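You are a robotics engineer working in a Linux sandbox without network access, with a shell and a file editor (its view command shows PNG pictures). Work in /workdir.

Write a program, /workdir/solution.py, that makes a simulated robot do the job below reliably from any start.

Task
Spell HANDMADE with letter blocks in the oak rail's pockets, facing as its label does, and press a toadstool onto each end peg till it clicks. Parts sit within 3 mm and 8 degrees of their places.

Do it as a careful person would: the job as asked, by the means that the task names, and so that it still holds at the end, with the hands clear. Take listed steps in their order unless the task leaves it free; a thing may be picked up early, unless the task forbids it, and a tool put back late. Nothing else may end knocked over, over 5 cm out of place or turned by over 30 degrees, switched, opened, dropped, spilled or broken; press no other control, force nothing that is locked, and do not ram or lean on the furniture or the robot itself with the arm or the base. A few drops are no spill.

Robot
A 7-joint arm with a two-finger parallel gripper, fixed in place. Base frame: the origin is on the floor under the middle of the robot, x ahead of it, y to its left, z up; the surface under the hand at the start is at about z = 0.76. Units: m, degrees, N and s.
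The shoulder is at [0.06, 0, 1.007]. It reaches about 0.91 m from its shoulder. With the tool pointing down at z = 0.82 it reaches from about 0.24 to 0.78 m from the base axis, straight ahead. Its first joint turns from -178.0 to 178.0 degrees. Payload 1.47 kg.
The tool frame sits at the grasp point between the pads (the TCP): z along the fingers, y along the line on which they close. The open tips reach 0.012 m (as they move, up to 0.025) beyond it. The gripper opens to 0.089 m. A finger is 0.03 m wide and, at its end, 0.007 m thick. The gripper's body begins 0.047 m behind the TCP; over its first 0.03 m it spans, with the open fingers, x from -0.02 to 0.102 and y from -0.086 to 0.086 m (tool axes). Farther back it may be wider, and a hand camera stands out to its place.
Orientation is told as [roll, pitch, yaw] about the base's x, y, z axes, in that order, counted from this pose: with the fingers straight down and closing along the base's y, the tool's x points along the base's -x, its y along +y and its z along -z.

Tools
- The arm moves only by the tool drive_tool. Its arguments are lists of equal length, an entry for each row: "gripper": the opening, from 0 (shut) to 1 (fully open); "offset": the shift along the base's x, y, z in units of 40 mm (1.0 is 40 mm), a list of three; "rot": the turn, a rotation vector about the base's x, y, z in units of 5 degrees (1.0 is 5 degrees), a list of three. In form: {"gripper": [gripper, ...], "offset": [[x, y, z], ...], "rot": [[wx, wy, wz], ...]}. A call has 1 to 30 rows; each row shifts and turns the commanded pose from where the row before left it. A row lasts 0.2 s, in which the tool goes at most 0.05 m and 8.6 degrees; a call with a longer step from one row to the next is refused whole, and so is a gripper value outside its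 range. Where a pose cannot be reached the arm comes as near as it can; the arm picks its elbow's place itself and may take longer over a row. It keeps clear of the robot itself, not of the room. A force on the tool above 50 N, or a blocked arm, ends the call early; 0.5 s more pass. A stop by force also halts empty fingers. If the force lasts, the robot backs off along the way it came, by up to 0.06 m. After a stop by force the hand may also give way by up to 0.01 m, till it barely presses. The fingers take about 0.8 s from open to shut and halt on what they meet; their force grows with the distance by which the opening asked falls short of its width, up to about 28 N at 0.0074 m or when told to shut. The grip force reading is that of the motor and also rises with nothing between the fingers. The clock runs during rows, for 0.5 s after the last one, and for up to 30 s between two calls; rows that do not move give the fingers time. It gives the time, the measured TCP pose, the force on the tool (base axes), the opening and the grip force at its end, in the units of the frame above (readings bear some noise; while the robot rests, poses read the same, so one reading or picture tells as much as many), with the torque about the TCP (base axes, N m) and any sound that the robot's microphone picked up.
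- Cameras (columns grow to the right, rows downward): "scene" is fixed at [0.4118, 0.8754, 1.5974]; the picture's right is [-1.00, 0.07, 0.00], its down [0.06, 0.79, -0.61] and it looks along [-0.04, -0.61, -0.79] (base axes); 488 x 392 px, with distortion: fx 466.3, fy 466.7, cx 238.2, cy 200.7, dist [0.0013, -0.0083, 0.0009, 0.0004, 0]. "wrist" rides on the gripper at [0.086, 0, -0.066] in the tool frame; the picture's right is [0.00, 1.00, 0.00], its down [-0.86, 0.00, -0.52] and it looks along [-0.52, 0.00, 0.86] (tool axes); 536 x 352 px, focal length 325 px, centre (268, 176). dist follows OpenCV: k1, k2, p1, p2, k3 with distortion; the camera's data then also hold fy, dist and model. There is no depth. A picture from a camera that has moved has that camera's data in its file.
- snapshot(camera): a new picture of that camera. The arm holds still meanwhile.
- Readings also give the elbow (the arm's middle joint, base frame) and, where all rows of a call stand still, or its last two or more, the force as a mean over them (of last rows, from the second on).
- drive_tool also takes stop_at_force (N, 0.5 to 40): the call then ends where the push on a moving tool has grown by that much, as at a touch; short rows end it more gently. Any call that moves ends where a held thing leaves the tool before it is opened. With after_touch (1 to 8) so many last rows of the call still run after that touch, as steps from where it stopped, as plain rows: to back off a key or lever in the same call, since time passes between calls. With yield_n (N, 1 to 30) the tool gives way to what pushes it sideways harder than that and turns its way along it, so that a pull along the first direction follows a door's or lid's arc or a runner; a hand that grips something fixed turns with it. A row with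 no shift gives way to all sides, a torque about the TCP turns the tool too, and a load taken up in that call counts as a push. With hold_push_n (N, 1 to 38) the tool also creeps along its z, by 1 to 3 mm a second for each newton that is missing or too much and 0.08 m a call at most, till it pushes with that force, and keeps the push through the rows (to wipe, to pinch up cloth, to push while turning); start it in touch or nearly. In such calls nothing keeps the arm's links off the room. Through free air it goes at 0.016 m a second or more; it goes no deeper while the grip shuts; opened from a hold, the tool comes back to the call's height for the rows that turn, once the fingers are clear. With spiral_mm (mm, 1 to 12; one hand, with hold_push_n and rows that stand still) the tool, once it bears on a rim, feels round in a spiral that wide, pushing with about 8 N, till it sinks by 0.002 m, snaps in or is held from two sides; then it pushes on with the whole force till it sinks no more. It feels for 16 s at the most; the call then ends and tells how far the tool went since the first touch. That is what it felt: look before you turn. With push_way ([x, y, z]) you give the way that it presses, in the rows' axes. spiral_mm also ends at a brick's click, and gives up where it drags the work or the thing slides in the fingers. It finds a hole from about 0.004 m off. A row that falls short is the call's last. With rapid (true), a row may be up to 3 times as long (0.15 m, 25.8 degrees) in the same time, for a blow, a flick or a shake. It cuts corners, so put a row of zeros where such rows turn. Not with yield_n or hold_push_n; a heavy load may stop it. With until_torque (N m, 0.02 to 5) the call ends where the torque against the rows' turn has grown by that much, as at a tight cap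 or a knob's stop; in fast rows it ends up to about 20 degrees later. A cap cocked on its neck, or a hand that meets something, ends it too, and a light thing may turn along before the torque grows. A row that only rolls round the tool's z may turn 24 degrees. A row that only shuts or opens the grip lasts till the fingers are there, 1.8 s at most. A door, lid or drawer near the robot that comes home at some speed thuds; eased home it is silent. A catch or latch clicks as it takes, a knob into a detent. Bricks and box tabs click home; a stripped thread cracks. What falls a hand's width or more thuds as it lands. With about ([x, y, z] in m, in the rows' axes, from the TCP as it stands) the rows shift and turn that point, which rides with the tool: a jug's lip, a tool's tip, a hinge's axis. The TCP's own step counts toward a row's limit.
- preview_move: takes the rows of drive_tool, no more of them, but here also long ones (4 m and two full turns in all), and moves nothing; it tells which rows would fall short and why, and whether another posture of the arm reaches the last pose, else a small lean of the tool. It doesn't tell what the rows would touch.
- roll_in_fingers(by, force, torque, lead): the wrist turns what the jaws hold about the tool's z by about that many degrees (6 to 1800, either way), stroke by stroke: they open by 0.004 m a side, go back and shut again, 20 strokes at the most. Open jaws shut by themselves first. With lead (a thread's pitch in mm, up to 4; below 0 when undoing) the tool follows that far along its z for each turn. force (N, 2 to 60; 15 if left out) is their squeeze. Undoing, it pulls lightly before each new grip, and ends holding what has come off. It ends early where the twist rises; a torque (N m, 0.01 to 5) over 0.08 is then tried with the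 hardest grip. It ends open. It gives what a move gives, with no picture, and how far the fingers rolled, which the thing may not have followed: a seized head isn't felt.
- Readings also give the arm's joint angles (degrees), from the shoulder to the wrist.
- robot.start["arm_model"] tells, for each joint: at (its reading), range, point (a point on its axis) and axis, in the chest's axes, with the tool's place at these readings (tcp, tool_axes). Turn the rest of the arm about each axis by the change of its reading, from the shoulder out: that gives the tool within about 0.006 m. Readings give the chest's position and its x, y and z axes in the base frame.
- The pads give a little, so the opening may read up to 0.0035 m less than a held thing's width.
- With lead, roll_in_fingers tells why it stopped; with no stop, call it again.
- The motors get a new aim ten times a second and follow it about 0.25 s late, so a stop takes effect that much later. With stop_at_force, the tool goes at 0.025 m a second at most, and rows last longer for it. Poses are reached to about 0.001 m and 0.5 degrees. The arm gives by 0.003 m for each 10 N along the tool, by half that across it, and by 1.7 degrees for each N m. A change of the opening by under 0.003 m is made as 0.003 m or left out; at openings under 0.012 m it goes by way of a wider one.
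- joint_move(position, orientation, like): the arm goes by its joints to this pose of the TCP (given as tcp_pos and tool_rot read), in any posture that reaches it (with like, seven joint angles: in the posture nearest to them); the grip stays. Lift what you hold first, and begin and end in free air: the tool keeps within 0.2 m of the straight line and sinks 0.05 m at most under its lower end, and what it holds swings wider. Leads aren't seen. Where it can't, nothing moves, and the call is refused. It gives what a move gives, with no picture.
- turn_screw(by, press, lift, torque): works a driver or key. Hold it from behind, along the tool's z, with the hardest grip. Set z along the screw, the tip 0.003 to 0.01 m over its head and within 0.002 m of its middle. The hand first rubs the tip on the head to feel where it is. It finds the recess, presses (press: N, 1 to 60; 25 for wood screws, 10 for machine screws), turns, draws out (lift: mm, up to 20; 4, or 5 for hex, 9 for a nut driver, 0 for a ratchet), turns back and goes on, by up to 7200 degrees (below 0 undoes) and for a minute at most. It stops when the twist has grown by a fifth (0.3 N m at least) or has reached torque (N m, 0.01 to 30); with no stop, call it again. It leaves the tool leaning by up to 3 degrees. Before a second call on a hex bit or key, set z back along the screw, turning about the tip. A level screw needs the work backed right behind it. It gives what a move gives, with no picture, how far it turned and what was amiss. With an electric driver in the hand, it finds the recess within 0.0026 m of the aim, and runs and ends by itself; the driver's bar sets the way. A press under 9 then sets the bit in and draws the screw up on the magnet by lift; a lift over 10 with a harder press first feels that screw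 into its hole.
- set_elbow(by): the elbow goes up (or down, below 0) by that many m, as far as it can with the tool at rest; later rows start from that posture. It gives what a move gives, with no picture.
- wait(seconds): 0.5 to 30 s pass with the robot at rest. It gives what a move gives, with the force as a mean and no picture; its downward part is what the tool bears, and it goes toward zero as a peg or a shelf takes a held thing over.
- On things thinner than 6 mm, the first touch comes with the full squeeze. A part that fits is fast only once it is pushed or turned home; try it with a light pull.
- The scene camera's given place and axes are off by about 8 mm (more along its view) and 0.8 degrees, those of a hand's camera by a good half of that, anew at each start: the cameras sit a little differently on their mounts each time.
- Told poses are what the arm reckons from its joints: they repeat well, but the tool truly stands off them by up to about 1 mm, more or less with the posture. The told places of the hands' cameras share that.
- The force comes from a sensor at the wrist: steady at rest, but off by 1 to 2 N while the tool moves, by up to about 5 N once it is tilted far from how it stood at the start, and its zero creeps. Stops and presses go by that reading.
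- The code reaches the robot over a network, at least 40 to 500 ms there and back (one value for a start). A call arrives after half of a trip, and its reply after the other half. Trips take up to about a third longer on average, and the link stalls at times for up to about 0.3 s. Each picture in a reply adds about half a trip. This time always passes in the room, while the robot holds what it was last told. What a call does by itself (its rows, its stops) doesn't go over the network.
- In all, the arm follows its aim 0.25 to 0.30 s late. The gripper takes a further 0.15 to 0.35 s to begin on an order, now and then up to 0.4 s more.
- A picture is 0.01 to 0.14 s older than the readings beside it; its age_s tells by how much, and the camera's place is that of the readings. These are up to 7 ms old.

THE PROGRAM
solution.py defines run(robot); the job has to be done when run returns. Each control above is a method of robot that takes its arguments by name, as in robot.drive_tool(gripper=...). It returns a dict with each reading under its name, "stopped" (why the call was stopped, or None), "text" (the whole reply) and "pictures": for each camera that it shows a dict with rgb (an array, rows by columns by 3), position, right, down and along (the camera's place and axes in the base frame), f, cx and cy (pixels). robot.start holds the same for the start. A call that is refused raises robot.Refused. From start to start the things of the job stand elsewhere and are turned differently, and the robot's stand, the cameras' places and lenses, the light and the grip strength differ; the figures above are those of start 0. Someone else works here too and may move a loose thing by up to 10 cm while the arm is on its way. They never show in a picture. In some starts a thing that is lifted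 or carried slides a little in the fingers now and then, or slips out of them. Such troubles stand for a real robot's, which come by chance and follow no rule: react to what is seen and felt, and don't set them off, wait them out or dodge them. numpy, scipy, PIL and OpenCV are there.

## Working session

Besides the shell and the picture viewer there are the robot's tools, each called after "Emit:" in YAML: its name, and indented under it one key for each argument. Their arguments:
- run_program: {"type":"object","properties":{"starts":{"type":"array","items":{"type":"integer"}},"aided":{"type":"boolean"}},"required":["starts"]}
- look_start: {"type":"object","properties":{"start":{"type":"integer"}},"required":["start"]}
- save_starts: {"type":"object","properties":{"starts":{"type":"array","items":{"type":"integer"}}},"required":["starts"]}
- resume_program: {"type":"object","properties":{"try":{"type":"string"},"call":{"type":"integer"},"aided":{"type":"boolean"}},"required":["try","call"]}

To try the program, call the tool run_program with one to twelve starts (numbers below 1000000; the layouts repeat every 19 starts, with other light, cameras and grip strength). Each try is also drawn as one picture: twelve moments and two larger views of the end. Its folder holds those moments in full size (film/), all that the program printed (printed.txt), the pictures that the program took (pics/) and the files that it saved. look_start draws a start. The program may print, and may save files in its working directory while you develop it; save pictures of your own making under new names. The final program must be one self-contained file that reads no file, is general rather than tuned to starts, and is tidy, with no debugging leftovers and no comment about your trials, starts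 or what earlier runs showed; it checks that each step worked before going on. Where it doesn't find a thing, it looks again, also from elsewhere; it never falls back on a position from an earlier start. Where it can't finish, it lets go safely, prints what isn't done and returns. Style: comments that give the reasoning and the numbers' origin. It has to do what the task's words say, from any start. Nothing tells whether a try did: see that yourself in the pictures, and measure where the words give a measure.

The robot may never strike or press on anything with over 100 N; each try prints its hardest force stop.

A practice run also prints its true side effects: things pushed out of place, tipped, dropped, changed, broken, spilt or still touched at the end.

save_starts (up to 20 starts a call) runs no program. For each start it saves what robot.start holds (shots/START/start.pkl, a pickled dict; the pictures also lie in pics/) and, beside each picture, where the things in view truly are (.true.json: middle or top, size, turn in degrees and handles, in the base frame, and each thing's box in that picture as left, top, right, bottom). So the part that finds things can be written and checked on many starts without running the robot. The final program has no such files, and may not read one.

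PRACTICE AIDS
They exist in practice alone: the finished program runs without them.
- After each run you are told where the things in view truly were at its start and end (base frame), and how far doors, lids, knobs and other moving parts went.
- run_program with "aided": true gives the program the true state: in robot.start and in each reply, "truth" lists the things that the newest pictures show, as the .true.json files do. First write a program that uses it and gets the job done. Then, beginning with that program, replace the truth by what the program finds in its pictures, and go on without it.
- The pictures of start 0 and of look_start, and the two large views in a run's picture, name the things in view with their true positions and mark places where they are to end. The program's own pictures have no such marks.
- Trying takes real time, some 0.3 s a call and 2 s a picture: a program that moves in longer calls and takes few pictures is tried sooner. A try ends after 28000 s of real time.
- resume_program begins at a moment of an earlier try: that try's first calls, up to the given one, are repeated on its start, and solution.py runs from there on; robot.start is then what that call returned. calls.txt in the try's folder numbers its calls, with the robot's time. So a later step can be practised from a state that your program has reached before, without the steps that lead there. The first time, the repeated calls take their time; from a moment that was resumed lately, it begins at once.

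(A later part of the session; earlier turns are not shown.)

```bash
cd /workdir; cat src/f_scene.py
```

```text
# ---------------------------------------------------------------- what is known of the table

MAP_SPAN, MAP_CELL = 1.0, 0.005      # the map of bare cloth, about the robot's base
CLOSE = 0.26                         # from nearer than this a part is over 40 px tall


# agreeing: for each of the rail's own edge points; crosswise: the same for its short edges alone;
# worth: the points of rail and seated parts that agree, less twice those that don't.
RailFit = collections.namedtuple("RailFit", "frame agreeing crosswise worth")


def on_map(image, points):
    cells = np.round((np.clip(points[..., :2], -MAP_SPAN, MAP_SPAN) + MAP_SPAN) / MAP_CELL).astype(int)
    return image[cells[..., 1], cells[..., 0]]


class Part:
    def __init__(self, kind, frame):
        self.kind, self.frame = kind, frame
        self.slot = None             # its index in SLOTS while it sits there
        self.distance = np.inf       # of the camera that last measured it
        self.readings = np.zeros((len(FLIPS), len(FACES), 2))
        self.seen_in = None          # the last view that bore it out
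        self.stuck = False           # whether no grasp was found for it

    def read(self, view, others):
        """Add what a picture shows of the letters, and turn the frame the way that they speak for."""
        if self.kind != TOADSTOOL:
            self.readings += read_letters(view, self.kind, self.frame, others)
            best = int(letter_evidence(self.readings).argmax())
            # Two flips in a row make the one whose index is the XOR of theirs.
            self.frame, self.readings = self.frame @ FLIPS[best], self.readings[best ^ np.arange(len(FLIPS))]

    @property
    def facing_known(self):
        evidence = letter_evidence(self.readings)
        return self.kind == TOADSTOOL or (evidence[0] > 0.15 and evidence[0] - evidence[1:].max() > 0.3)


class Scene:
    """The rail and the parts, kept up to date by every picture of the wrist camera."""

    def __init__(self, arm):
        self.arm = arm
        self.mount = np.eye(4)
        self.table = TABLE_Z
        self.rail = None
        self.rail_lost = False
        self.parts = []
        self.strays = []             # (kind, place) of parts that have gone missing and not been looked for yet
        self.failed_grasps = []      # tool poses, since the last grasp that worked
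        self.held = None             # the part in the fingers
        self.in_hand = None          # and its pose in the tool's frame
        self.cloth = np.zeros((2 * round(MAP_SPAN / MAP_CELL) + 1,) * 2, bool)

    def seated(self, slot):
        return next((part for part in self.parts if part.slot == slot), None)

    def loose(self, kind):
        return [part for part in self.parts if part.kind == kind and part.slot is None]

    def lacks(self, kind):
        return sum(part.kind == kind for part in self.parts) < max(1, sum(wanted == kind for wanted, _ in SLOTS))

    def lose(self, part):
        self.parts.remove(part)
        self.strays.append((part.kind, part.frame[:3, 3]))

    def let_go(self):
        """The held part has left the fingers, and has to be looked for."""
        self.held.frame = self.arm.tool @ self.in_hand
        self.lose(self.held)
        self.held = None

    def solids(self, *without):
        return [solid for part in self.parts if part not in without for solid in solids(part.kind, part.frame)]

    def obstacles(self, *without):
        return [rail_box(self.rail)] + self.solids(*without)

    def picture(self):
        picture = self.arm.robot.snapshot(camera="wrist")["pictures"]["wrist"]
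        if self.held:
            self.held.frame = self.arm.tool @ self.in_hand
        return View(picture, self.mount, finger_boxes(self.arm.width, self.arm.tool))

    def look(self):
        view = self.picture()
        if self.held:
            self.follow_held(view)
        self.follow_rail(view)
        self.follow_parts(view)
        return view

    def move_rail(self, rail):
        for part in self.parts:
            if part.slot is not None:
                part.frame = rail @ inverse(self.rail) @ part.frame
        self.rail = rail

    def fit_rail(self, views, guess, reaches):
        """Refit the rail by its own edges and by those of the parts that sit in it."""
        seated = [(part, inverse(self.rail) @ part.frame) for part in self.parts if part.slot is not None]
        loose = self.solids(*(part for part, _ in seated))

        def measure(rail, reach):
            boxes = [solids(part.kind, rail @ place) for part, place in seated]
            edges = [rail_edges(view, rail, reach, sum(boxes, loose)) for view in views]
            for view, (k, (part, place)) in itertools.product(views, enumerate(seated)):
                others = sum(boxes[:k] + boxes[k + 1:], loose + [rail_box(rail)])
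                edges += part_edges(view, part.kind, rail @ place, reach, others)
            return edges

        guess = pose(guess[:3, :3], [*guess[:2, 3], self.table + RAIL[2]])
        rail, edges = fit(guess, measure, freedom((3, 3, 0.4), (0.01, 0.01, 0.7)), reaches)
        agreeing = np.concatenate([e.agreeing() for e in edges[:len(views)]])
        along, across = abs(np.concatenate([e.gradients for e in edges[:len(views)]]) @ rail[:3, :2]).T
        return RailFit(pose(rot_z(heading(rail[:3, 0])), rail[:3, 3]), agreeing, agreeing[along > across],
                       sum(3 * e.agreeing().sum() - 2 * len(e.points) for e in edges))

    def follow_rail(self, view):
        """The rail lies loose, and the arm's own error differs from pose to pose, so near views refit it."""
        rail, agreeing, crosswise, _ = self.fit_rail([view], self.rail, (7, 5, 3, 2))
        near = box_distance(view.place, rail_box(self.rail)) < 0.2
        # A short piece of the rail tells its place just there, which is of use only with the hand over it.
        overhead = (abs(apply(inverse(self.rail), self.arm.tool[:3, 3])[:2]) < RAIL[:2] / 2 + 0.02).all()
        # A slide along the rail leaves its long edges where they were.
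        slid = overhead and self.held and len(crosswise) >= 10 and crosswise.mean() < 0.45
        if slid or (len(agreeing) > 40 and agreeing.mean() < 0.4):
            self.rail_lost = True
        elif near and len(agreeing) > (20 if overhead else 70) and agreeing.mean() > 0.65:
            self.move_rail(rail)

    def fit_held(self, view, guess, shifts, turns):
        return fit_part([view], self.held.kind, guess, freedom(shifts, turns), (7, 5, 3, 2),
                        self.obstacles(self.held), self.arm.tool[:3, :3])

    def take(self, part):
        """Note how the part sits in the fingers while it still stands where it was: its height is known."""
        if part.kind == TOADSTOOL:      # it is SUNK no longer
            part.frame = shifted(part.frame, UP * max(0, self.table - apply(part.frame, CAP_HULL)[:, 2].min()))
        self.held, self.in_hand = part, inverse(self.arm.tool) @ part.frame
        view = self.picture()
        # The closing jaws have centred and squared it.
        closing = self.in_hand[:3, abs(self.in_hand[1, :3]).argmax()]
        squared = np.eye(3) if part.kind == TOADSTOOL else levelling(closing, np.sign(closing[1]) * np.eye(3)[1])
        guess = self.arm.tool @ pose(squared @ self.in_hand[:3, :3], self.in_hand[:3, 3] * [1, 0, 1])
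        part.frame, share, _ = self.fit_held(view, guess, (2.5, 1.5, 0.2), (0.2, 0.2, 0.3))
        self.in_hand = inverse(self.arm.tool) @ part.frame
        return share > GOOD_FIT or cover(view, part.kind, part.frame, self.obstacles(part))[1] > 0.35

    def follow_held(self, view):
        """Measure the held part anew: it may have slid or swung between the pads."""
        part, tool, covering = self.held, self.arm.tool, Covering([view], self.held.kind)
        axes, place = self.in_hand[:3, :3], self.in_hand[:3, 3]

        def merit(fitted):
            """Agreeing edges, and a letter where it belongs: a swing hardly changes a block's outline.

            Most holds stay as they are, so a swing or a slide has to explain clearly more."""
            frame, share, count = fitted
            letter = 0 if part.kind == TOADSTOOL else letter_evidence(read_letters(view, part.kind, frame)).max()
            change = inverse(tool) @ frame
            swing, slide = norm(turn_of(change[:3, :3] @ axes.T)), abs(change[2, 3] - place[2])
            return share ** 3 * count * np.exp(3 * letter) / (1 + swing / 60 + 0.25 * ramp(slide, 0, 0.0015))

        def guess(slide):
            swung = [tool @ pose(rot_y(swing) @ axes, place + [0, 0, slide]) for swing in range(-24, 25, 4)]
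            lettered = [frame for start in swung for frame in on_letter(view, part.kind, start)]
            across = (shifted(start, x * tool[:3, 0]) for start in swung[::2] for x in np.arange(-4, 5) * 0.003)
            return covering.best(lettered or list(across), 1)[0]

        kept, fits = self.fit_held(view, part.frame, (2, 1.5, 0.3), (0.1, 0.3, 0.1)), []
        # Where the fingers leave only one edge in view (some 40 points), many poses would fit it.
        if kept[1] < 0.75 or kept[2] > 45:
            # The distance along the fingers is what a picture tells least well, so each one gets its own guess.
            starts = [part.frame, *map(guess, np.arange(-0.009, 0.0241, 0.003))]
            fits = [self.fit_held(view, start, (2, 1.5, 2), (0.2, 2, 0.3)) for start in starts]
        part.frame = max([kept] + [fitted for fitted in fits if fitted[1] > GOOD_FIT], key=merit)[0]
        self.in_hand = inverse(tool) @ part.frame

    def foot_height(self):
        """How far the held part's lowest point is over the rail's top."""
        return apply(self.arm.tool @ self.in_hand, hull_points(self.held.kind))[:, 2].min() - self.rail[2, 3]

    def foot_touches(self, height):
        """A touch tells the held part's distance from the camera better than a picture does."""
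        frame = self.arm.tool @ self.in_hand
        sight = apply(frame, [0, 0, -BLOCK[2] / 2]) - apply(self.arm.tool, CAMERA)
        self.in_hand = inverse(self.arm.tool) @ shifted(frame, sight * (height - self.foot_height()) / sight[2])

    def follow_parts(self, view):
        for part in [p for p in self.parts if p is not self.held]:
            others = self.obstacles(part)
            shown, painted = cover(view, part.kind, part.frame, others)
            distance = norm(part.frame[:3, 3] - view.place)
            if shown < 0.5 or distance > 0.45 or (part.slot is not None and self.rail_lost):
                continue
            frame, share, count = fit_part([view], part.kind, part.frame, ON_TABLE, (6, 4, 3, 2), others)
            if share > GOOD_FIT and count > 25:
                if part.slot is None and (distance < part.distance or (distance < CLOSE and shown > 0.9)):
                    part.frame, part.distance = frame, distance
                part.seen_in = view
                part.read(view, others)
            elif part.slot is not None:
                # Something unknown may lean over it; it is gone only if what lies behind it shows,
                # and then most likely with the whole rail.
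                if painted < 0.25 and sum(cover(view, part.kind, part.frame, others, paint)[1]
                                          for paint in ("wood", "cloth")) > 0.4:
                    self.lose(part)
                    self.rail_lost = True
            elif painted < 0.25 or (distance < CLOSE and shown > 0.9 and share < 0.45):
                self.lose(part)
        for kind, frame in standing_parts(view, self.table, self.obstacles()):
            # A lying toadstool can pass for a standing one: where a grasp has failed, one picture isn't enough.
            if all(norm((frame - other)[:2, 3]) > 0.02 for other in [p.frame for p in self.parts] + self.failed_grasps):
                self.add(kind, frame, [view])
        bare = view.paint("cloth") * view.uncovered()
        ahead = view.flatten(bare, pose(place=UP * self.table), [MAP_SPAN] * 2, MAP_CELL) > 0.5
        # Far off the cloth is seen too flatly to be mapped.
        cells = np.arange(len(ahead)) * MAP_CELL - MAP_SPAN
        self.cloth |= ahead & (np.hypot(cells - view.place[0], cells[:, None] - view.place[1]) < 0.45)

    def identify(self, kind, views, place):
        """Add the part of this kind that the pictures show near a place, however it lies, and tell if they do."""
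        others = self.solids()
        patches = [min(paint_patches(view, kind, self.table, others), key=lambda p: norm(p - place), default=None)
                   for view in views]
        # A part on the rail is 50 mm over the patches' level, so each picture may put it that far off.
        seen = [(view, p) for view, p in zip(views, patches) if p is not None and norm(p - place) < 0.1]
        if not seen:
            return False
        frame, share = any_pose(views, kind, crossing(*zip(*seen)), others, self.rail)
        flat = resting(kind, levelled(frame[:3, :3]), frame[:3, 3], self.table)
        if norm((flat - frame)[:3, 3]) < 0.003 and turn_between(flat, frame) < 7:
            frame, share, _ = fit_part(views, kind, flat, ON_TABLE, (5, 4, 3, 2), self.obstacles())
        painted = max(cover(view, kind, frame, self.obstacles())[1] for view in views)
        found = share > GOOD_FIT and painted > {TOADSTOOL: 0.65, "M": 0.35}.get(kind, 0.45)
        if found:
            self.add(kind, frame, views)
        return found

    def add(self, kind, frame, views):
        part = Part(kind, frame)
        for view in views:
            part.distance = min(part.distance, norm(frame[:3, 3] - view.place))
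            part.read(view, self.obstacles())
        # It may be in its place already; a toadstool that hasn't clicked stands up to 3 mm higher.
        for slot, (wanted, seat) in enumerate(SLOTS):
            off = inverse(self.rail @ seat) @ part.frame
            if wanted == kind and not self.seated(slot) and norm(off[:3, 3]) < 0.004 and off[2, 2] > 0.995:
                part.slot = slot
        self.parts.append(part)
```

```bash
cd /workdir; cat src/h_job.py
```

```text
# ---------------------------------------------------------------- the job

# Survey views as (x, y in the rail's frame, bearing against the rail, pitch, distance). The far ones
# overlap along the rail and beyond its ends; the near ones, from three sides, calibrate the camera.
SURVEY = [(0.40, -0.04, 0, 28, 0.34), (0.14, 0, 0, 31, 0.19), (0.07, -0.04, 0, 28, 0.36), (-0.12, 0, 0, 31, 0.19),
          (-0.25, -0.04, 0, 28, 0.36), (0, -0.035, 50, 40, 0.26), (0.14, 0, -90, 25, 0.24),
          (0.20, -0.04, 180, 28, 0.36), (-0.08, -0.04, 180, 28, 0.36), (-0.14, 0, 180, 31, 0.19),
          (-0.38, -0.02, 180, 28, 0.34)]
FARTHER = [(way * x, y, 90, 25, 0.34) for y, way in ((-0.16, 1), (0.18, -1)) for x in (-0.45, -0.15, 0.15, 0.45)]
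ROUNDS = 3           # over all places, each ending with a look at the sign
TRIES = 7            # for each place: turning a block that stands on its head takes three of them
TOUCH = 3.5          # N: just over the 2 N by which the force reading is off while the tool moves
TILT = (6.0, 9.5)    # degrees along and across a block: each lifts the next bottom corner by 3.6 mm


class Misfit(Trouble):
    """What is felt on the rail isn't what was expected, so the rail has to be measured anew."""


class Job:
    def __init__(self, robot):
        self.robot = robot
        self.arm = Arm(robot)
        self.scene = Scene(self.arm)
        self.planner = Planner(self.arm, self.scene)
        self.clicked = {}            # for each peg, whether a toadstool was heard to go home on it
        self.homes = {}              # where the blocks stood that the word has no use for

    # ------------------------------------------------------------ moving and looking

    def move(self, *frames, **options):
        """A move that is meant to touch nothing."""
        stopped = self.arm.go(*frames, **options)
        self.check_hold()
        if stopped:
            raise Trouble(stopped)

    def feel(self, *frames, force=TOUCH, step=0.002):
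        """A slow move that ends at a touch; tells whether it did."""
        stopped = self.arm.go(*frames, step=step, stop_at_force=force)
        self.check_hold()
        return bool(stopped)

    def check_hold(self):
        scene = self.scene
        if scene.held and (self.arm.width < 0.012 or "left" in str(self.arm.reply["stopped"])):
            scene.let_go()
            raise Trouble("it slipped out of the fingers")

    def straighten(self):
        """A move by the joints may sag by 0.05 m, so it starts from that much higher than a travel."""
        rise = self.scene.table + TRAVEL_HEIGHT + 0.11 - self.arm.tool[2, 3]
        if rise > 0:
            with contextlib.suppress(FellShort):
                self.move(shifted(self.arm.tool, UP * rise), step=0.03)
        self.arm.straighten()
        self.check_hold()

    def travel(self, goal, opening=None):
        """Up, across over everything, and down to the goal; from the plain posture if it won't go from this one."""
        def across():
            here, loaded = self.arm.tool, self.scene.held is not None
            way = [self.planner.raised(here, loaded), self.planner.raised(goal, loaded), goal]
            way = [b for a, b in zip([here] + way, way) if not np.allclose(a, b)]
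            self.move(*way, opening=opening, step=0.03 if loaded else ROW_SHIFT)

        # Over many moves the upper arm rolls round; from about 150 degrees on it meets the robot's body.
        if abs(self.arm.reply["joint angles"][2]) > 110 and not self.scene.held:
            self.straighten()
        try:
            across()
        except FellShort:
            self.straighten()
            across()

    def go_to_see(self, target, bearings, pitch, distance):
        """Bring the camera to the nearest pose in reach from which it sees the target like this."""
        outward = rot_z(heading(target - self.arm.shoulder))
        options = []
        swings, tips, leans = (0, 15, -15, 30, -30), (0, 10, -10), range(0, 41, 10)
        for bearing, swing, tip, lean in itertools.product(bearings, swings, tips, leans):
            tool = camera_aim(np.zeros(3), bearing + swing, pitch + tip, distance)
            tool = shifted(pose(turn(outward @ [0, -lean, 0])) @ tool, target)
            tool = self.planner.raised(tool, self.scene.held is not None)
            if self.arm.reaches(tool, 0.015):
                way = abs(self.arm.polar(tool) - self.arm.polar(self.arm.tool))[5] / 30
                options.append((abs(swing) + abs(tip) + 0.8 * lean + way, tool))
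        if options:
            with contextlib.suppress(FellShort):
                self.travel(min(options, key=lambda option: option[0])[1], None if self.scene.held else FULL_OPENING)
                return True
        return False

    def see(self, target, bearings, pitch, distance):
        return self.scene.look() if self.go_to_see(target, bearings, pitch, distance) else None

    def survey_views(self, rail, stations):
        for x, y, bearing, pitch, distance in stations:
            if self.go_to_see(apply(rail, [x, y, 0]), [heading(rail[:3, 0]) + bearing], pitch, distance):
                yield self.scene.picture()

    def rough_rail(self):
        """The rail to within a few centimetres, its -y side toward the robot."""
        level = self.scene.table + RAIL[2]
        score, rail = search_rail(View(self.robot.snapshot(camera="scene")["pictures"]["scene"]), level)
        for bearing in (60, 20, -20, -60, 100, -100):
            if score > 0.55:
                return rail if apply(inverse(rail), self.arm.shoulder)[1] < 0 else rail @ pose(rot_z(180))
            if self.go_to_see(rot_z(bearing) @ [0.6, 0, level], [bearing], 30, 0.4):
                score, rail = search_rail(self.scene.picture(), level)
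        raise Trouble("the rail wasn't found")

    def survey(self):
        """Find the rail, the camera's mount, the label's side and the parts."""
        self.straighten()
        scene, rail = self.scene, self.rough_rail()
        for view in self.survey_views(rail, [(0, 0, 0, 28, 0.36)]):
            _, rail = match_rail(view, rail, 0.07, np.arange(-6, 6.1, 1.0), 0.002, margin=0.007)
        views = list(self.survey_views(rail, SURVEY))
        # The second pass sights the rail through the corrected camera, which leaves little to mistake.
        for _ in range(2):
            rail, mount, agreeing = calibrate(views, count_pockets(views, rail))
        if agreeing < 5:
            raise Trouble("the rail wasn't seen well enough")
        scene.mount, scene.table = mount, rail[2, 3] - RAIL[2]
        scene.rail = rail = self.label_side(views, rail)
        for view in views:
            scene.follow_parts(view)
        self.homes = {part.kind: part.frame for part in scene.parts if part.kind not in (*WORD, TOADSTOOL)}

    def label_side(self, views, rail):
        """The rail's frame with the label on its -y side."""
        contrasts = [label_contrast(views, rail, -1), None]
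        if contrasts[0] is None or contrasts[0] < 0.15:
            more = list(self.survey_views(rail, [(0, -0.035, 90, 45, 0.26), (0, 0.035, -90, 45, 0.26)]))
            contrasts = [label_contrast(views + more, rail, side) for side in (-1, 1)]
        front, back = (0.15 if contrast is None else contrast for contrast in contrasts)
        return rail if front >= back else rail @ pose(rot_z(180))

    def find_rail_again(self):
        """Pockets look all alike, so the views take in both ends, on the side that the fingers don't hide."""
        scene, pitch = self.scene, POCKET_X[1] - POCKET_X[0]
        views = list(self.survey_views(scene.rail, [(0.16, 0, 180, 25, 0.36), (0, -0.04, -90, 25, 0.38),
                                                    (-0.16, 0, 0, 25, 0.36)]))
        in_hand = solids(scene.held.kind, scene.held.frame) if scene.held else []
        guesses = [scene.rail] + [match_rail(view, scene.rail, 0.14, np.arange(-45, 45.1, 1.5), 0.003, in_hand)[1]
                                  for view in views]
        fits = [scene.fit_rail(views, guess @ pose(place=[x, 0, 0]), (7, 5, 3, 2))
                for guess in guesses for x in (0, pitch, -pitch)]
        best = max(fits, key=lambda fitted: fitted.worth)
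        if best.agreeing.sum() <= 0.45 * len(best.agreeing):
            raise Trouble("the rail wasn't found again")
        scene.move_rail(best.frame)
        scene.rail_lost = False

    def search(self, kind, stations, near):
        """Look from one station after the other till no part of this kind is missing."""
        scene, examined = self.scene, []
        for view in self.survey_views(scene.rail, stations if scene.lacks(kind) else ()):
            scene.follow_parts(view)
            for place in sorted(paint_patches(view, kind, scene.table, scene.solids()), key=lambda p: norm(p - near)):
                if scene.lacks(kind) and all(norm(place - other) > 0.035 for other in examined):
                    examined.append(place)
                    self.examine(kind, place)
            if not scene.lacks(kind):
                return

    def round_up(self):
        """What has just gone missing may now be in the hand's way, so it is looked for before any grasp."""
        scene = self.scene
        for _ in range(5):
            if scene.rail_lost:
                self.find_rail_again()
            if scene.strays:
                kind, place = scene.strays.pop(0)
                x, y, _ = apply(inverse(scene.rail), place)
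                self.search(kind, [(x, y, 0, 20, 0.3), (x, y, 180, 20, 0.3), (x, y, 90, 20, 0.38)], place)

    def examine(self, kind, place):
        """Two near pictures from different sides give a part's pose, however it lies; glare may spoil one."""
        scene, outward, views = self.scene, heading(place - self.arm.shoulder), []
        for bearing, pitch in ((-55, 30), (55, 30), (0, 5)):
            view = self.see(place, [outward + bearing], pitch, 0.21)
            if not scene.lacks(kind) or (view and any(scene.identify(kind, [view, old], place) for old in views)):
                return
            views += [view] if view else []
        if len(views) == 1:
            scene.identify(kind, views, place)

    def learn_facing(self, part):
        """H and N look alike from both sides on top, and a lying block may hide a letter: see its other faces."""
        sides = [heading(part.frame[:3, k]) for k in (1, 2) if abs(part.frame[2, k]) < 0.8]
        either_end = [[side, side + 180] for side in sides]
        for bearings in either_end + [[side + turned] for side in sides for turned in (20, 200)]:
            if not part.facing_known and part in self.scene.parts:
                self.see(part.frame[:3, 3], bearings, 45, 0.2)
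        if part not in self.scene.parts:
            raise Trouble("it isn't where it was")

    # ------------------------------------------------------------ handling

    def pick(self, part, plan):
        scene, planned = self.scene, part.frame
        self.travel(backed(planned @ plan.hold, HOVER), plan.opening)
        view = scene.look()
        tool = part.frame @ plan.hold
        if part.seen_in is not view:
            scene.failed_grasps.append(tool)
            if part in scene.parts:
                scene.lose(part)
        if scene.strays or norm((planned - part.frame)[:3, 3]) > 0.008 or turn_between(planned, part.frame) > 15:
            raise Trouble("things aren't as they were last seen")
        if self.planner.room(tool, plan.width, plan.opening, scene.obstacles(part)) < 0:
            raise Trouble("there is no room for the fingers")
        if not self.feel(backed(tool, HOVER - 0.01), tool, step=0.005):
            # The pads first just meet the part and let it settle: an upturned toadstool jumps at a touch.
            self.arm.grip(plan.width - 0.001)
            self.arm.grip(0)
            if abs(self.arm.width - plan.width + 0.001) < 0.003 and scene.take(part):
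                part.slot, scene.failed_grasps = None, []
                return self.move(self.planner.raised(self.arm.tool, True), step=0.015)
            scene.held = None
            self.arm.grip(plan.opening)
        scene.failed_grasps.append(tool)
        self.move(backed(self.arm.tool, HOVER))
        scene.look()
        raise Trouble("the fingers didn't close on it as they should")

    def holding(self, frame):
        """The tool's pose that brings the held part to this one."""
        return frame @ inverse(self.scene.in_hand)

    def release(self, goal, slot=None):
        """Open, draw back, and see whether the part still stands at its goal."""
        scene, part = self.scene, self.scene.held
        place = inverse(scene.rail) @ goal
        scene.held, part.frame, part.distance = None, goal, np.inf
        self.arm.grip(self.arm.width + 0.013)
        self.move(backed(self.arm.tool, HOVER), step=0.015)
        view = scene.picture()
        scene.follow_rail(view)
        goal = goal if slot is None else scene.rail @ place
        settling = ON_TABLE if goal[2, 2] > 0.9 or part.kind != TOADSTOOL else freedom((6, 6, 0.5), (8, 8, 10))
        frame, share, _ = fit_part([view], part.kind, goal, settling, (7, 5, 3, 2), scene.obstacles(part))
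        # Touch has shown it to be home. Had it come up again onto the rim, it would seem 7 mm off.
        if share < 0.45 or (slot is not None and norm((frame - goal)[:3, 3]) > 0.0045):
            scene.lose(part)
            raise Trouble("it doesn't stand as it should")
        part.frame, part.slot = frame if slot is None else goal, slot
        part.read(view, scene.obstacles(part))

    def come_over(self, place, height):
        """Bring the held part to just over a pose, given as a function since rail and hold get measured anew."""
        self.travel(self.planner.raised(self.holding(place(height)), True))
        self.scene.look()
        if self.scene.rail_lost:
            self.find_rail_again()
            self.travel(self.planner.raised(self.holding(place(height)), True))
            self.scene.look()
        if self.feel(self.holding(place(height + 0.02)), self.holding(place(height)), step=0.005):
            raise Misfit("something is in the way")
        self.scene.look()
        if self.scene.rail_lost:
            raise Trouble("the rail isn't where it was")

    def set_down(self, plan):
        self.come_over(lambda height: shifted(plan.goal, UP * height), 0.008)
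        # The touch decides: in an awkward hold the picture may have the part's height wrong.
        self.feel(self.holding(shifted(plan.goal, UP * -0.025)))
        self.release(plan.goal)

    def insert(self, plan):
        """Set a block into its pocket, one bottom corner first.

        The pocket leaves 0.8 mm on each side, about what the arm misses by. Tilted, the block has
        over 2 mm to spare; its corner then finds the pocket's, and it is stood up there."""
        scene, part = self.scene, self.scene.held

        def tilted(signs, tilt, outward, height):
            seat = scene.rail @ SLOTS[plan.slot][1]
            corner = np.array([*signs, -1]) * BLOCK / 2
            axes = rot_y(signs[0] * tilt * TILT[0]) @ rot_x(-signs[1] * tilt * TILT[1])
            return seat @ pose(axes, corner - axes @ corner + [*(signs * outward), POCKET[2] + height])

        def merit(signs):
            tool = self.holding(tilted(signs, 1, 0, -0.003))
            room = self.planner.room(tool, plan.width, plan.width, scene.obstacles(part))
            return min(room, 0.004) * 100 + min(self.arm.slack(tool)[1], 0.06) * 5 - lean_of(tool) / 100

        signs = max((np.array(s) for s in itertools.product((-1, 1), repeat=2)), key=merit)
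        inward = np.array([-0.002, -0.0015])
        self.come_over(lambda height: tilted(signs, 1, inward, height), 0.008)
        for _ in range(3):
            # The corner dips in by 3.4 mm before the raised edges touch the rim.
            self.move(self.holding(tilted(signs, 1, inward, 0.004)), step=0.002)
            self.feel(self.holding(tilted(signs, 1, inward, -0.006)), step=0.0012)
            depth = max(scene.foot_height() + 0.0006, -0.004)
            # 1.4 mm is the play and a little more: the arm or the loose rail gives by the rest.
            way = [tilted(signs, tilt, 0.0014, depth) for tilt in np.linspace(1, 0, 6)]
            self.move(*map(self.holding, way), step=0.0015)
            way = [tilted(signs, 0, 0.0003, height) for height in (depth - 0.002, -POCKET[2] - 0.004)]
            self.feel(*map(self.holding, way), force=6)
            if scene.foot_height() < min(depth - 0.005, 0.004 - POCKET[2]):
                return self.release(scene.rail @ SLOTS[plan.slot][1], plan.slot)
            if scene.foot_height() > depth - 0.003:
                scene.foot_touches(0)
            self.move(shifted(self.arm.tool, UP * (0.008 - scene.foot_height())), step=0.004)
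            self.move(self.holding(tilted(signs, 1, inward, 0.008)), step=0.004)
            scene.look()
        raise Misfit("it didn't go into its pocket")

    def press_on(self, plan):
        """Feel a toadstool onto its peg and press it home."""
        scene, yawed = self.scene, plan.goal[:3, :3]

        def over_peg(height, offset=(0, 0)):
            return pose(yawed, apply(scene.rail @ SLOTS[plan.slot][1], [*offset, height]))

        self.come_over(over_peg, PEG_HEIGHT + 0.007)
        clicks = self.arm.clicks
        # The peg's chamfer takes up 1 mm, so tries 1.5 mm apart leave no gaps.
        for k, offset in enumerate(np.r_[[[0, 0]] * 2, lathe([(0.0015, 0)], 6)[:, :2], lathe([(0.003, 0)], 12)[:, :2]]):
            self.move(self.holding(over_peg(PEG_HEIGHT + 0.003, offset)), step=0.002)
            if not self.feel(self.holding(over_peg(-0.008, offset)), force=5, step=0.0015):
                raise Misfit("there is nothing under it")
            if scene.foot_height() < PEG_HEIGHT / 2:
                break
            scene.foot_touches(PEG_HEIGHT)
            self.move(shifted(self.arm.tool, UP * 0.006), step=0.003)
            if k == 0:
                scene.look()
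        else:
            raise Misfit("it didn't find its peg")
        self.clicked[plan.slot] = self.arm.clicks > clicks or self.press()
        self.release(over_peg(0), plan.slot)

    def press(self):
        """Push down till a click is heard, and let off again; tells whether it was.

        The arm gives, so each step of 2.5 mm adds 4 to 8 N. Push fits take 24 N at the most, and
        one that is nearly home has 2 mm to go: beyond that the cap is sliding in the fingers."""
        arm, clicks, level, steps = self.arm, self.arm.clicks, self.arm.tool[2, 3], 0
        while arm.clicks == clicks and arm.push < 30 and level - arm.tool[2, 3] < 0.006 and steps < 12:
            steps += 1
            arm.nudge(UP * -0.0025)
        arm.nudge(UP * 0.0025 * (steps - 1))
        return arm.clicks > clicks

    def press_on_top(self, part):
        """Shut fingers can push harder than a grip on the cap holds."""
        top = apply(part.frame, [0, 0, TOP_Z])
        outward = rot_z(heading(top - self.arm.shoulder))
        leaned = (outward @ rot_y(-lean) @ rot_z(-90) @ DOWN for lean in range(0, 31, 5))
        tools = (pose(axes, top - axes[:, 2] * fingertip(0)) for axes in leaned)
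        tool = next((t for t in tools if self.arm.reaches(self.planner.raised(t, False))), None)
        if tool is None:
            raise Trouble("it is out of reach")
        self.travel(shifted(tool, UP * 0.015), 0)
        self.clicked[part.slot] = self.feel(shifted(tool, UP * -0.006)) and self.press()
        self.move(shifted(self.arm.tool, UP * 0.02))

    def put_back(self):
        """Be rid of a held part without dropping it: on a free spot or, failing that, right below."""
        scene = self.scene
        for _ in range(3):
            with contextlib.suppress(Trouble, self.robot.Refused):
                if scene.held and scene.rail_lost:
                    self.find_rail_again()
                plan = scene.held and self.planner.way_back()
                if plan:
                    self.set_down(plan)
        if scene.held:
            with contextlib.suppress(Trouble):
                self.feel(shifted(self.arm.tool, UP * (scene.table - self.arm.tool[2, 3])), step=0.004)
        if scene.held:
            scene.let_go()
            self.arm.grip(self.arm.width + 0.013)
            with contextlib.suppress(Trouble):
                self.move(backed(self.arm.tool, HOVER), step=0.015)

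    # ------------------------------------------------------------ the whole

    def done(self, slot):
        part = self.scene.seated(slot)
        return part is not None and (part.kind != TOADSTOOL or self.clicked.get(slot, False))

    def fill(self, slot):
        """One try at a place; a part that can't go there at once is first put where it can."""
        kind, scene = SLOTS[slot][0], self.scene
        # One that had no grasp may lie otherwise than it seemed to, so it is measured anew.
        for part in scene.loose(kind):
            if part.stuck:
                scene.lose(part)
        self.round_up()
        if not scene.seated(slot) and not scene.loose(kind):
            self.search(kind, SURVEY + FARTHER, scene.rail[:3, 3])
        if self.done(slot):
            return
        if scene.seated(slot):
            return self.press_on_top(scene.seated(slot))
        if not scene.loose(kind):
            raise Stuck("none was found")
        # Of two alike, one that lies on the rail is cleared first, else the nearer one is taken.
        place = (scene.rail @ SLOTS[slot][1])[:3, 3]
        for part in sorted(scene.loose(kind), key=lambda p: (p.frame[2, 3] < place[2] - 0.01,
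                                                             norm(p.frame[:3, 3] - place))):
            self.learn_facing(part)
            plan = (part.facing_known and self.planner.direct(part, slot)) or self.planner.detour(part)
            if plan:
                self.pick(part, plan)
                place_it = self.set_down if plan.slot is None else self.press_on if kind == TOADSTOOL else self.insert
                return place_it(plan)
            part.stuck = True
        raise Stuck("no grasp was found")

    def restore(self, kind):
        """One move toward standing a spare block that was knocked over where it stood before."""
        self.round_up()
        for part in self.scene.loose(kind)[:1]:
            self.learn_facing(part)
            plan = self.planner.homeward(part, self.homes[kind]) or self.planner.detour(part)
            if plan:
                self.pick(part, plan)
                return self.set_down(plan)
        raise Stuck("it can't be stood up again")

    def tidy(self):
        for kind, home in self.homes.items():
            toppled = any(part.frame[2, 2] < 0.9 for part in self.scene.loose(kind))
            for _ in range(TRIES * toppled):
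                back = any(np.allclose(part.frame[:3, 2:], home[:3, 2:], atol=0.01) for part in self.scene.loose(kind))
                if back or not self.attempt(kind, self.restore, kind):
                    break

    def inspect(self):
        """Read the sign from the label's side; what is missing or faces away is to be done again."""
        scene = self.scene
        for x in (0.16, 0, -0.16):
            self.see(apply(scene.rail, [x, 0, 0.02]), [heading(scene.rail[:3, 1])], 45, 0.24)
            if scene.rail_lost:
                self.find_rail_again()
        for part in scene.parts:
            if part.slot is not None and part.kind != TOADSTOOL and turn_between(part.frame, scene.rail) > 90:
                part.slot = None

    def work(self):
        for _ in range(ROUNDS):
            if self.scene.rail is None:
                self.attempt("rail", self.survey)
        if self.scene.rail is None:
            return
        # The word comes first; the second pass adds the pegs.
        for slots in (range(len(WORD)), range(len(SLOTS))):
            for _ in range(ROUNDS):
                for slot in slots:
                    for _ in range(TRIES):
                        if self.done(slot) or not self.attempt(SLOTS[slot][0], self.fill, slot):
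                            break
                self.attempt("sign", self.inspect)
                if all(map(self.done, slots)):
                    break
        self.attempt("table", self.round_up)
        self.tidy()

    def attempt(self, what, step, *arguments):
        """Runs a step and leaves the hand empty; tells whether another try is worth while."""
        try:
            step(*arguments)
        except (Trouble, self.robot.Refused) as trouble:
            print(f"{what}: {trouble}")
            self.scene.rail_lost |= isinstance(trouble, Misfit)
            self.put_back()
            return not isinstance(trouble, Stuck)
        return True

    def finish(self):
        """Leave the hand empty and well back from the sign, and say how things stand."""
        rail = self.scene.rail
        self.put_back()
        with contextlib.suppress(Trouble, self.robot.Refused):
            self.move(self.planner.raised(self.arm.tool, True))
            if rail is not None:
                self.go_to_see(rail[:3, 3], [heading(rail[:3, 1])], 30, 0.42)
        left = [f"{kind} (place {slot + 1})" for slot, (kind, _) in enumerate(SLOTS) if not self.done(slot)]
        print("Not done: " + ", ".join(left) if left else "HANDMADE is spelt and both toadstools have clicked home.")


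def run(robot):
    job = Job(robot)
    try:
        job.work()
    finally:
        job.finish()
```

```bash
cd /workdir; cat src/g_plan.py; cat src/a_head.py
```

```text
# ---------------------------------------------------------------- planning a grasp

PAD = 0.010          # the middle of the pads lies this far beyond the TCP
TRAVEL_HEIGHT = 0.10  # over the table: 13 mm more than a toadstool on its peg, the tallest thing on the way
HOVER = 0.065        # this far back from its grasp, a part is in the middle of the wrist picture
SINK = 0.005         # in laying a part down the tips may come first; it then settles by 3 mm at the most
OUT_OF_REACH = -1.0  # in place of a clearance
# Ways to bend a grasp, as shifts along the tool's x and z and turns about them. For awkward places: off
# to one side or with the very tips. For the worst: askew as well, so that the jaws turn the part as they shut.
PLAIN = ((0, 0, 0, 0),)
AWKWARD = PLAIN + ((0.007, 0, 0, 0), (-0.007, 0, 0, 0), (0, -0.007, 0, 0))
ASKEW = tuple((x, z, *skew) for x, z, _, _ in AWKWARD for skew in ((0, 0), (11, 0), (-11, 0), (0, 11), (0, -11)))
# Gripper body, camera and wrist in the tool's frame, from the task's figures and the scene picture.
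BODY = [box([-0.02, -0.05, -0.077], [0.02, 0.05, -0.047]), box([0.02, -0.02, -0.10], [0.104, 0.02, -0.047]),
        box([-0.045, -0.065, -0.28], [0.045, 0.065, -0.077])]


def surface(solid, spacing):
    frame, half = solid
    grid = np.stack(np.meshgrid(*(np.linspace(-h, h, int(2 * h / spacing) + 2) for h in half)), -1).reshape(-1, 3)
    return apply(frame, grid[(abs(grid) > half - 1e-9).any(axis=1)])


@functools.lru_cache(maxsize=None)
def hand_points(opening):
    return np.concatenate([surface(solid, 0.008) for solid in finger_boxes(opening, shape=PADDED_FINGER)]
                          + [surface(solid, 0.02) for solid in BODY])


def clearance(points, obstacles, table):
    """The least distance of the points from the table and the boxes, counted up to 20 mm."""
    least = min(0.02, points[:, 2].min() - table)
    points = points[points[:, 2] < table + TRAVEL_HEIGHT + 0.02]
    for frame, half in obstacles if len(points) else ():
        near = np.linalg.norm(points - frame[:3, 3], axis=1) < norm(half) + 0.02
        if near.any():
            least = min(least, box_distance(points[near], (frame, half)).min())
    return least


def backed(tool, distance):
    return tool @ pose(place=[0, 0, -distance])


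def lean_of(frame):
    """Degrees between a frame's z axis and the vertical, be it up or down."""
    return float(np.degrees(np.arccos(min(1.0, abs(frame[2, 2])))))


def lean_cost(tool):
    """Beyond 40 degrees the hand's body comes down among the parts."""
    return (lean_of(tool) + max(0, lean_of(tool) - 40)) / 10


def lowest(tool, opening):
    return (hand_points(opening) @ tool[2, :3]).min() + tool[2, 3]


def rests(kind, hold, width, more):
    """How a part can be put on the table with level jaws: its axes, up to a turn about the vertical.

    `more` is the number of moves that may follow: with none it has to stand, with one it may
    lie, with two it may also be on its head."""
    closing = hold[:3, 1]
    if not more:
        ups = [UP]
    elif kind == TOADSTOOL:
        # It comes to lie on rim and foot, 71 degrees over; let go at 80 degrees it tips that way too.
        ups = [turn(unit(closing * [1, 1, 0]) * tilt) @ UP for tilt in (71, -71, 80, -80)]
    else:
        ups = [side * axis for axis in np.eye(3)[:2] for side in (1, -1)]
    turns = [levelling(up, UP) for up in ups] + [rot_x(180)] * (more > 1)
    return [axes for axes in turns if abs(axes[2] @ closing) < 0.2 and axes[2] @ hold[:3, 2] < -0.3
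            and lowest(resting(kind, axes, (0, 0), 0) @ hold, width) > 0.002 - SINK * bool(more)]


Plan = collections.namedtuple("Plan", "hold width opening goal slot")   # hold: the tool in the part's frame


class Planner:
    """Finds one hold that serves both to pick a part up and to put it down."""

    def __init__(self, arm, scene):
        self.arm, self.scene = arm, scene

    def raised(self, tool, loaded):
        """The pose lifted, if need be, till the hand and what it holds pass over everything."""
        drop = max(0.05 if loaded else 0.026, tool[2, 3] - lowest(tool, FULL_OPENING))
        return shifted(tool, UP * max(0, self.scene.table + TRAVEL_HEIGHT + drop - tool[2, 3]))

    def room(self, tool, width, opening, obstacles):
        """Clearance of the hand at a pose and on its way there."""
        if not all(map(self.arm.reaches, (tool, self.raised(tool, True), self.raised(backed(tool, HOVER), False)))):
            return OUT_OF_REACH
        stations = [(tool, width)] + [(backed(tool, distance), opening) for distance in (0, 0.015, 0.035, HOVER)]
        points = np.concatenate([apply(frame, hand_points(gap)) for frame, gap in stations])
        return clearance(points, obstacles, self.scene.table)

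    def clutter_cost(self, tool):
        """For the share of the hand that hangs low over anything but bare cloth, where unknown things may stand.

        The more the hand leans, the lower it hangs. Right by the tips, most of that is just the part itself."""
        points = apply(tool, hand_points(FULL_OPENING)[::3])
        low = (points[:, 2] < self.scene.table + 0.07) & ~on_map(self.scene.cloth, points)
        aside = np.linalg.norm((points - tool[:3, 3])[:, :2], axis=1) > 0.05
        return np.mean(low * (10 + aside * lean_of(tool)))

    def grasps(self, part, leans, bends):
        """Tool poses with the pads on the part and the tips off the table, as (cost, tool, width)."""
        axes, middle, cap = part.frame[:3, :3], part.frame[:3, 3], []
        if part.kind == TOADSTOOL:
            # From above, the pads can take only the cap's drum, or the foot of one that has tumbled.
            # An upturned cap pops up between them, so there they take the foot's very end.
            slanted, upturned = lean_of(part.frame) > 10, axes[2, 2] < -0.5
            level = unit(np.cross(UP, axes[:, 2])) if slanted else axes[:, 0]
            handles = [(2 * CAP_RADIUS, 0.003)] + [(0.022, -0.018)] * int(axes[2, 2] < 0.5)
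            handles = [(0.022, -0.023)] if upturned else handles
            closings = [(turn(axes[:, 2] * a) @ level, width, middle + z * axes[:, 2])
                        for a in range(0, 360, 180 if slanted and bends != ASKEW else 20) for width, z in handles]
            cap = solids(part.kind, shifted(part.frame, UP * SUNK * upturned))[:-1]
        else:
            # The pads take the half that is to be the upper one, so the tips stay clear of the rail.
            upper = middle + 0.0135 * (axes[:, 2] if axes[2, 2] > -0.5 else UP)
            closings = [(side * axes[:, k], BLOCK[k], upper if k < 2 else middle) for k in range(3) for side in (1, -1)]
        for (closing, width, pad), lean, (x, z, roll, twist) in itertools.product(closings, leans, bends):
            if abs(closing[2]) > 0.65:
                continue
            along = turn(closing * lean) @ unit(closing * closing[2] - UP)
            tool = pose(np.column_stack([np.cross(closing, along), closing, along]) @ turn([roll, 0, twist]), pad)
            # 2.5 mm nearer to the camera, a block's far edge is in the picture too.
            tool = tool @ pose(place=[x - 0.0025 * (part.kind != TOADSTOOL), 0, z - PAD])
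            tool = shifted(tool, UP * max(0, self.scene.table + 0.004 - lowest(tool, width)))
            across, _, ahead = apply(inverse(tool), pad)
            if abs(across) > 0.012 or ahead > fingertip(width) - 0.005:
                continue
            if not cap or width > CAP_RADIUS * 1.5 or clearance(apply(tool, hand_points(width)), cap,
                                                                self.scene.table) > 0.002:
                yield lean_cost(tool) + 300 * np.hypot(x, z) + np.hypot(roll, twist) / 4, tool, width

    def holds(self, part, grasps):
        """Those of the grasps that are clear where the part is now, as (cost, hold, width, opening)."""
        obstacles, found = self.scene.obstacles(part), []
        for cost, tool, width in grasps:
            # Something unseen may be in the way: another lean is tried first, then another pair of faces.
            failed = [other for other in self.scene.failed_grasps
                      if norm((tool - other)[:3, 3]) < 0.025 and abs(tool[:3, 1] @ other[:3, 1]) > 0.9]
            if len(failed) >= 3:
                continue
            cost += self.clutter_cost(tool) + sum(1 + 2 * (turn_between(tool, other) < 8) for other in failed)
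            # 8 mm of play on each side, or less where the neighbours stand close.
            for play in (0.016, 0.012, 0.008):
                room = self.room(tool, width, width + play, obstacles)
                if room > 0.002:
                    tight = (0.016 - play) * 200 + 500 * max(0, 0.007 - room)
                    found.append((cost + tight, inverse(part.frame) @ tool, width, width + play))
                if room > 0.007 or room == OUT_OF_REACH:
                    break
        return found

    def workable(self, part, options):
        """Of the (cost, plan), those whose way down is clear too, the cheapest first."""
        obstacles, refused = self.scene.obstacles(part), []
        for _, plan in sorted(options, key=lambda option: option[0]):
            ends = part.frame @ plan.hold, plan.goal @ plan.hold
            if any(norm((a - b)[:3, 3]) < 0.02 and turn_between(a, b) < 4 for a in ends for b in refused):
                continue
            end = shifted(ends[1], UP * SINK * (plan.goal[2, 2] < 0.9))
            if self.room(end, plan.width, plan.width + 0.012, obstacles) < 0.002:
                continue
            # A leaning hand may bring the wrist to its stops, which only the robot itself knows well.
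            for tool in ends:
                if lean_of(tool) > 12 and not self.arm.could_go(self.raised(tool, True), tool, backed(tool, HOVER)):
                    refused.append(tool)
                    break
            else:
                yield plan
            if len(refused) > 30:
                return

    def upright_holds(self, part):
        return self.holds(part, self.grasps(part, range(-30, 31, 5), PLAIN)) if part.frame[2, 2] > 0.9 else []

    def homeward(self, part, home):
        options = [(cost, Plan(*hold, home, None)) for cost, *hold in self.upright_holds(part)]
        return next(self.workable(part, options), None)

    def direct(self, part, slot):
        """Straight to its place on the rail."""
        rail, options = self.scene.rail, []
        for cost, hold, width, opening in self.upright_holds(part):
            for yaw in range(0, 360, 20) if part.kind == TOADSTOOL else (0,):
                goal = rail @ SLOTS[slot][1] @ pose(rot_z(yaw))
                # The camera should stand over the rail, where bare pockets or an end show the rail's place.
                camera_side = (inverse(rail) @ goal @ hold)[0, 0]
                wanted = np.sign(SLOTS[slot][1][0, 3]) if part.kind == TOADSTOOL else 1
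                extra = 3 * (1 - abs(camera_side)) + 0.7 * (1 - wanted * camera_side)
                options.append((cost + extra, Plan(hold, width, opening, goal, slot)))
        return next(self.workable(part, options), None)

    def free_spots(self, part, count=8):
        """Bare cloth within easy reach as (cost, place): near the part, and well away from other things."""
        bearing = heading(part.frame[:3, 3] - self.arm.shoulder)
        spots = np.array([self.arm.shoulder * [1, 1, 0] + rot_z(bearing + a) @ [r, 0, self.scene.table + 0.02]
                          for r in np.arange(0.34, 0.63, 0.02) for a in np.arange(-90, 91, 2.0)])
        bare = on_map(cv2.distanceTransform(self.scene.cloth.astype(np.uint8), cv2.DIST_L2, 5), spots) * MAP_CELL
        room = np.min([bare] + [box_distance(spots, solid) for solid in self.scene.obstacles(part)], axis=0)
        # The open fingers need 75 mm; a hand that leans by 55 degrees hangs low for 140 mm.
        costs = 100 * np.maximum(0, 0.075 - room) + 15 * np.maximum(0, 0.14 - room)
        costs += 6 * np.linalg.norm(spots - part.frame[:3, 3], axis=1)
        chosen = []
        for k in np.argsort(costs):
            if len(chosen) < count and room[k] > 0.04 and all(norm(spots[k] - s) > 0.04 for _, s in chosen):
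                chosen.append((costs[k], spots[k]))
        return chosen

    def ways_down(self, part, holds, more):
        """Plans for putting the part on a free spot."""
        spots, options = self.free_spots(part), []
        for cost, hold, width, opening in holds:
            for axes, (spot_cost, spot) in itertools.product(rests(part.kind, hold, width, more), spots):
                # Standing, it is best turned as it will be in the rail. Lying, it is best across the
                # arm's reach: the wrist is then neither too near nor too far when the hand leans.
                across = heading(spot - self.arm.shoulder) + 90 - heading(axes[:, 2])
                best, weight = (across, 4) if more else (heading(self.scene.rail[:3, 0]), 1)
                for off in range(0, 360, 30):
                    goal = resting(part.kind, rot_z(best + off) @ axes, spot, self.scene.table)
                    extra = lean_cost(goal @ hold) + self.clutter_cost(goal @ hold)
                    extra += spot_cost + weight * abs(np.sin(np.radians(off)))
                    options.append((cost + extra, Plan(hold, width, opening, goal, None)))
        return self.workable(part, options)

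    def route(self, part, more, bends=AWKWARD):
        """The first move of a row of 1 + `more` that leave the part standing on a free spot."""
        grasps = [(cost, tool, width) for cost, tool, width in self.grasps(part, range(-70, 71, 5), bends)
                  if rests(part.kind, inverse(part.frame) @ tool, width, more)]
        holds = sorted(self.holds(part, grasps), key=lambda hold: hold[0])[:80]
        here, dead_ends = part.frame, []
        for plan in self.ways_down(part, holds, more):
            if any(norm((plan.goal - end)[:3, 3]) < 0.02 and turn_between(plan.goal, end) < 45 for end in dead_ends):
                continue
            part.frame = plan.goal
            onward = not more or self.route(part, more - 1)
            part.frame = here
            if onward:
                return plan
            dead_ends.append(plan.goal)
            if len(dead_ends) > 10:
                break
        return None

    def detour(self, part):
        """The shortest route comes first, so each move brings the end nearer."""
        routes = (self.route(part, more, bends) for bends in (AWKWARD, ASKEW)
                  for more in range(1 if part.frame[2, 2] > 0.9 else 3))
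        return next(filter(None, routes), None)

    def way_back(self):
        """Somewhere to put the held part down as it is held."""
        part, width = self.scene.held, round(self.arm.width, 3)
        held = [(0, inverse(self.scene.in_hand), width, width + 0.012)]
        return next((plan for more in range(3) for plan in self.ways_down(part, held, more)), None)
"""Spell HANDMADE in the oak rail and press a toadstool onto each of its end pegs.

The scene camera gives the rail's rough place. Wrist pictures from all sides then give its exact
pose, the wrist camera's true mount and the parts, by fitting models to their edges. Each part is
measured again before it is grasped, in the fingers and after it is let go. Blocks go in by touch,
toadstools till they click. What has been moved, or has slipped and tumbled, is looked for anew.

Units are metres, degrees and newtons; poses are 4 x 4 matrices in the robot's base frame.
"""

import collections
import contextlib
import functools
import itertools

import cv2
import numpy as np
from scipy.spatial.transform import Rotation

# ---------------------------------------------------------------- geometry helpers

UP = np.array([0.0, 0.0, 1.0])
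DOWN = np.diag([-1.0, 1.0, -1.0])   # tool axes at roll = pitch = yaw = 0


def turn(vector):
    """Rotation matrix of a rotation vector given in degrees."""
    return cv2.Rodrigues(np.radians(np.asarray(vector, float)))[0]


def turn_of(matrix):
    return Rotation.from_matrix(matrix).as_rotvec(degrees=True)


def rot_x(angle):
    return turn([angle, 0, 0])


def rot_y(angle):
    return turn([0, angle, 0])


def rot_z(angle):
    return turn([0, 0, angle])


def pose(axes=np.eye(3), place=(0, 0, 0)):
    matrix = np.eye(4)
    matrix[:3, :3], matrix[:3, 3] = axes, place
    return matrix


def inverse(frame):
    return pose(frame[:3, :3].T, -frame[:3, :3].T @ frame[:3, 3])


def apply(frame, points):
    return np.asarray(points, float) @ frame[:3, :3].T + frame[:3, 3]


def shifted(frame, by):
    return pose(frame[:3, :3], frame[:3, 3] + by)


def norm(vector):
    return float(np.linalg.norm(vector))


def unit(vectors):
    return vectors / np.maximum(np.linalg.norm(vectors, axis=-1, keepdims=True), 1e-12)


def heading(vector):
    return float(np.degrees(np.arctan2(vector[1], vector[0])))


def angle_between(a, b):
    return float(np.degrees(np.arccos(np.clip(unit(a) @ unit(b), -1, 1))))


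def turn_between(a, b):
    """Degrees by which one frame is turned against another."""
    return norm(turn_of(a[:3, :3].T @ b[:3, :3]))


def levelling(axis, goal):
    """The shortest turn that takes one direction into another."""
    return turn(unit(np.cross(axis, goal)) * angle_between(axis, goal))
```

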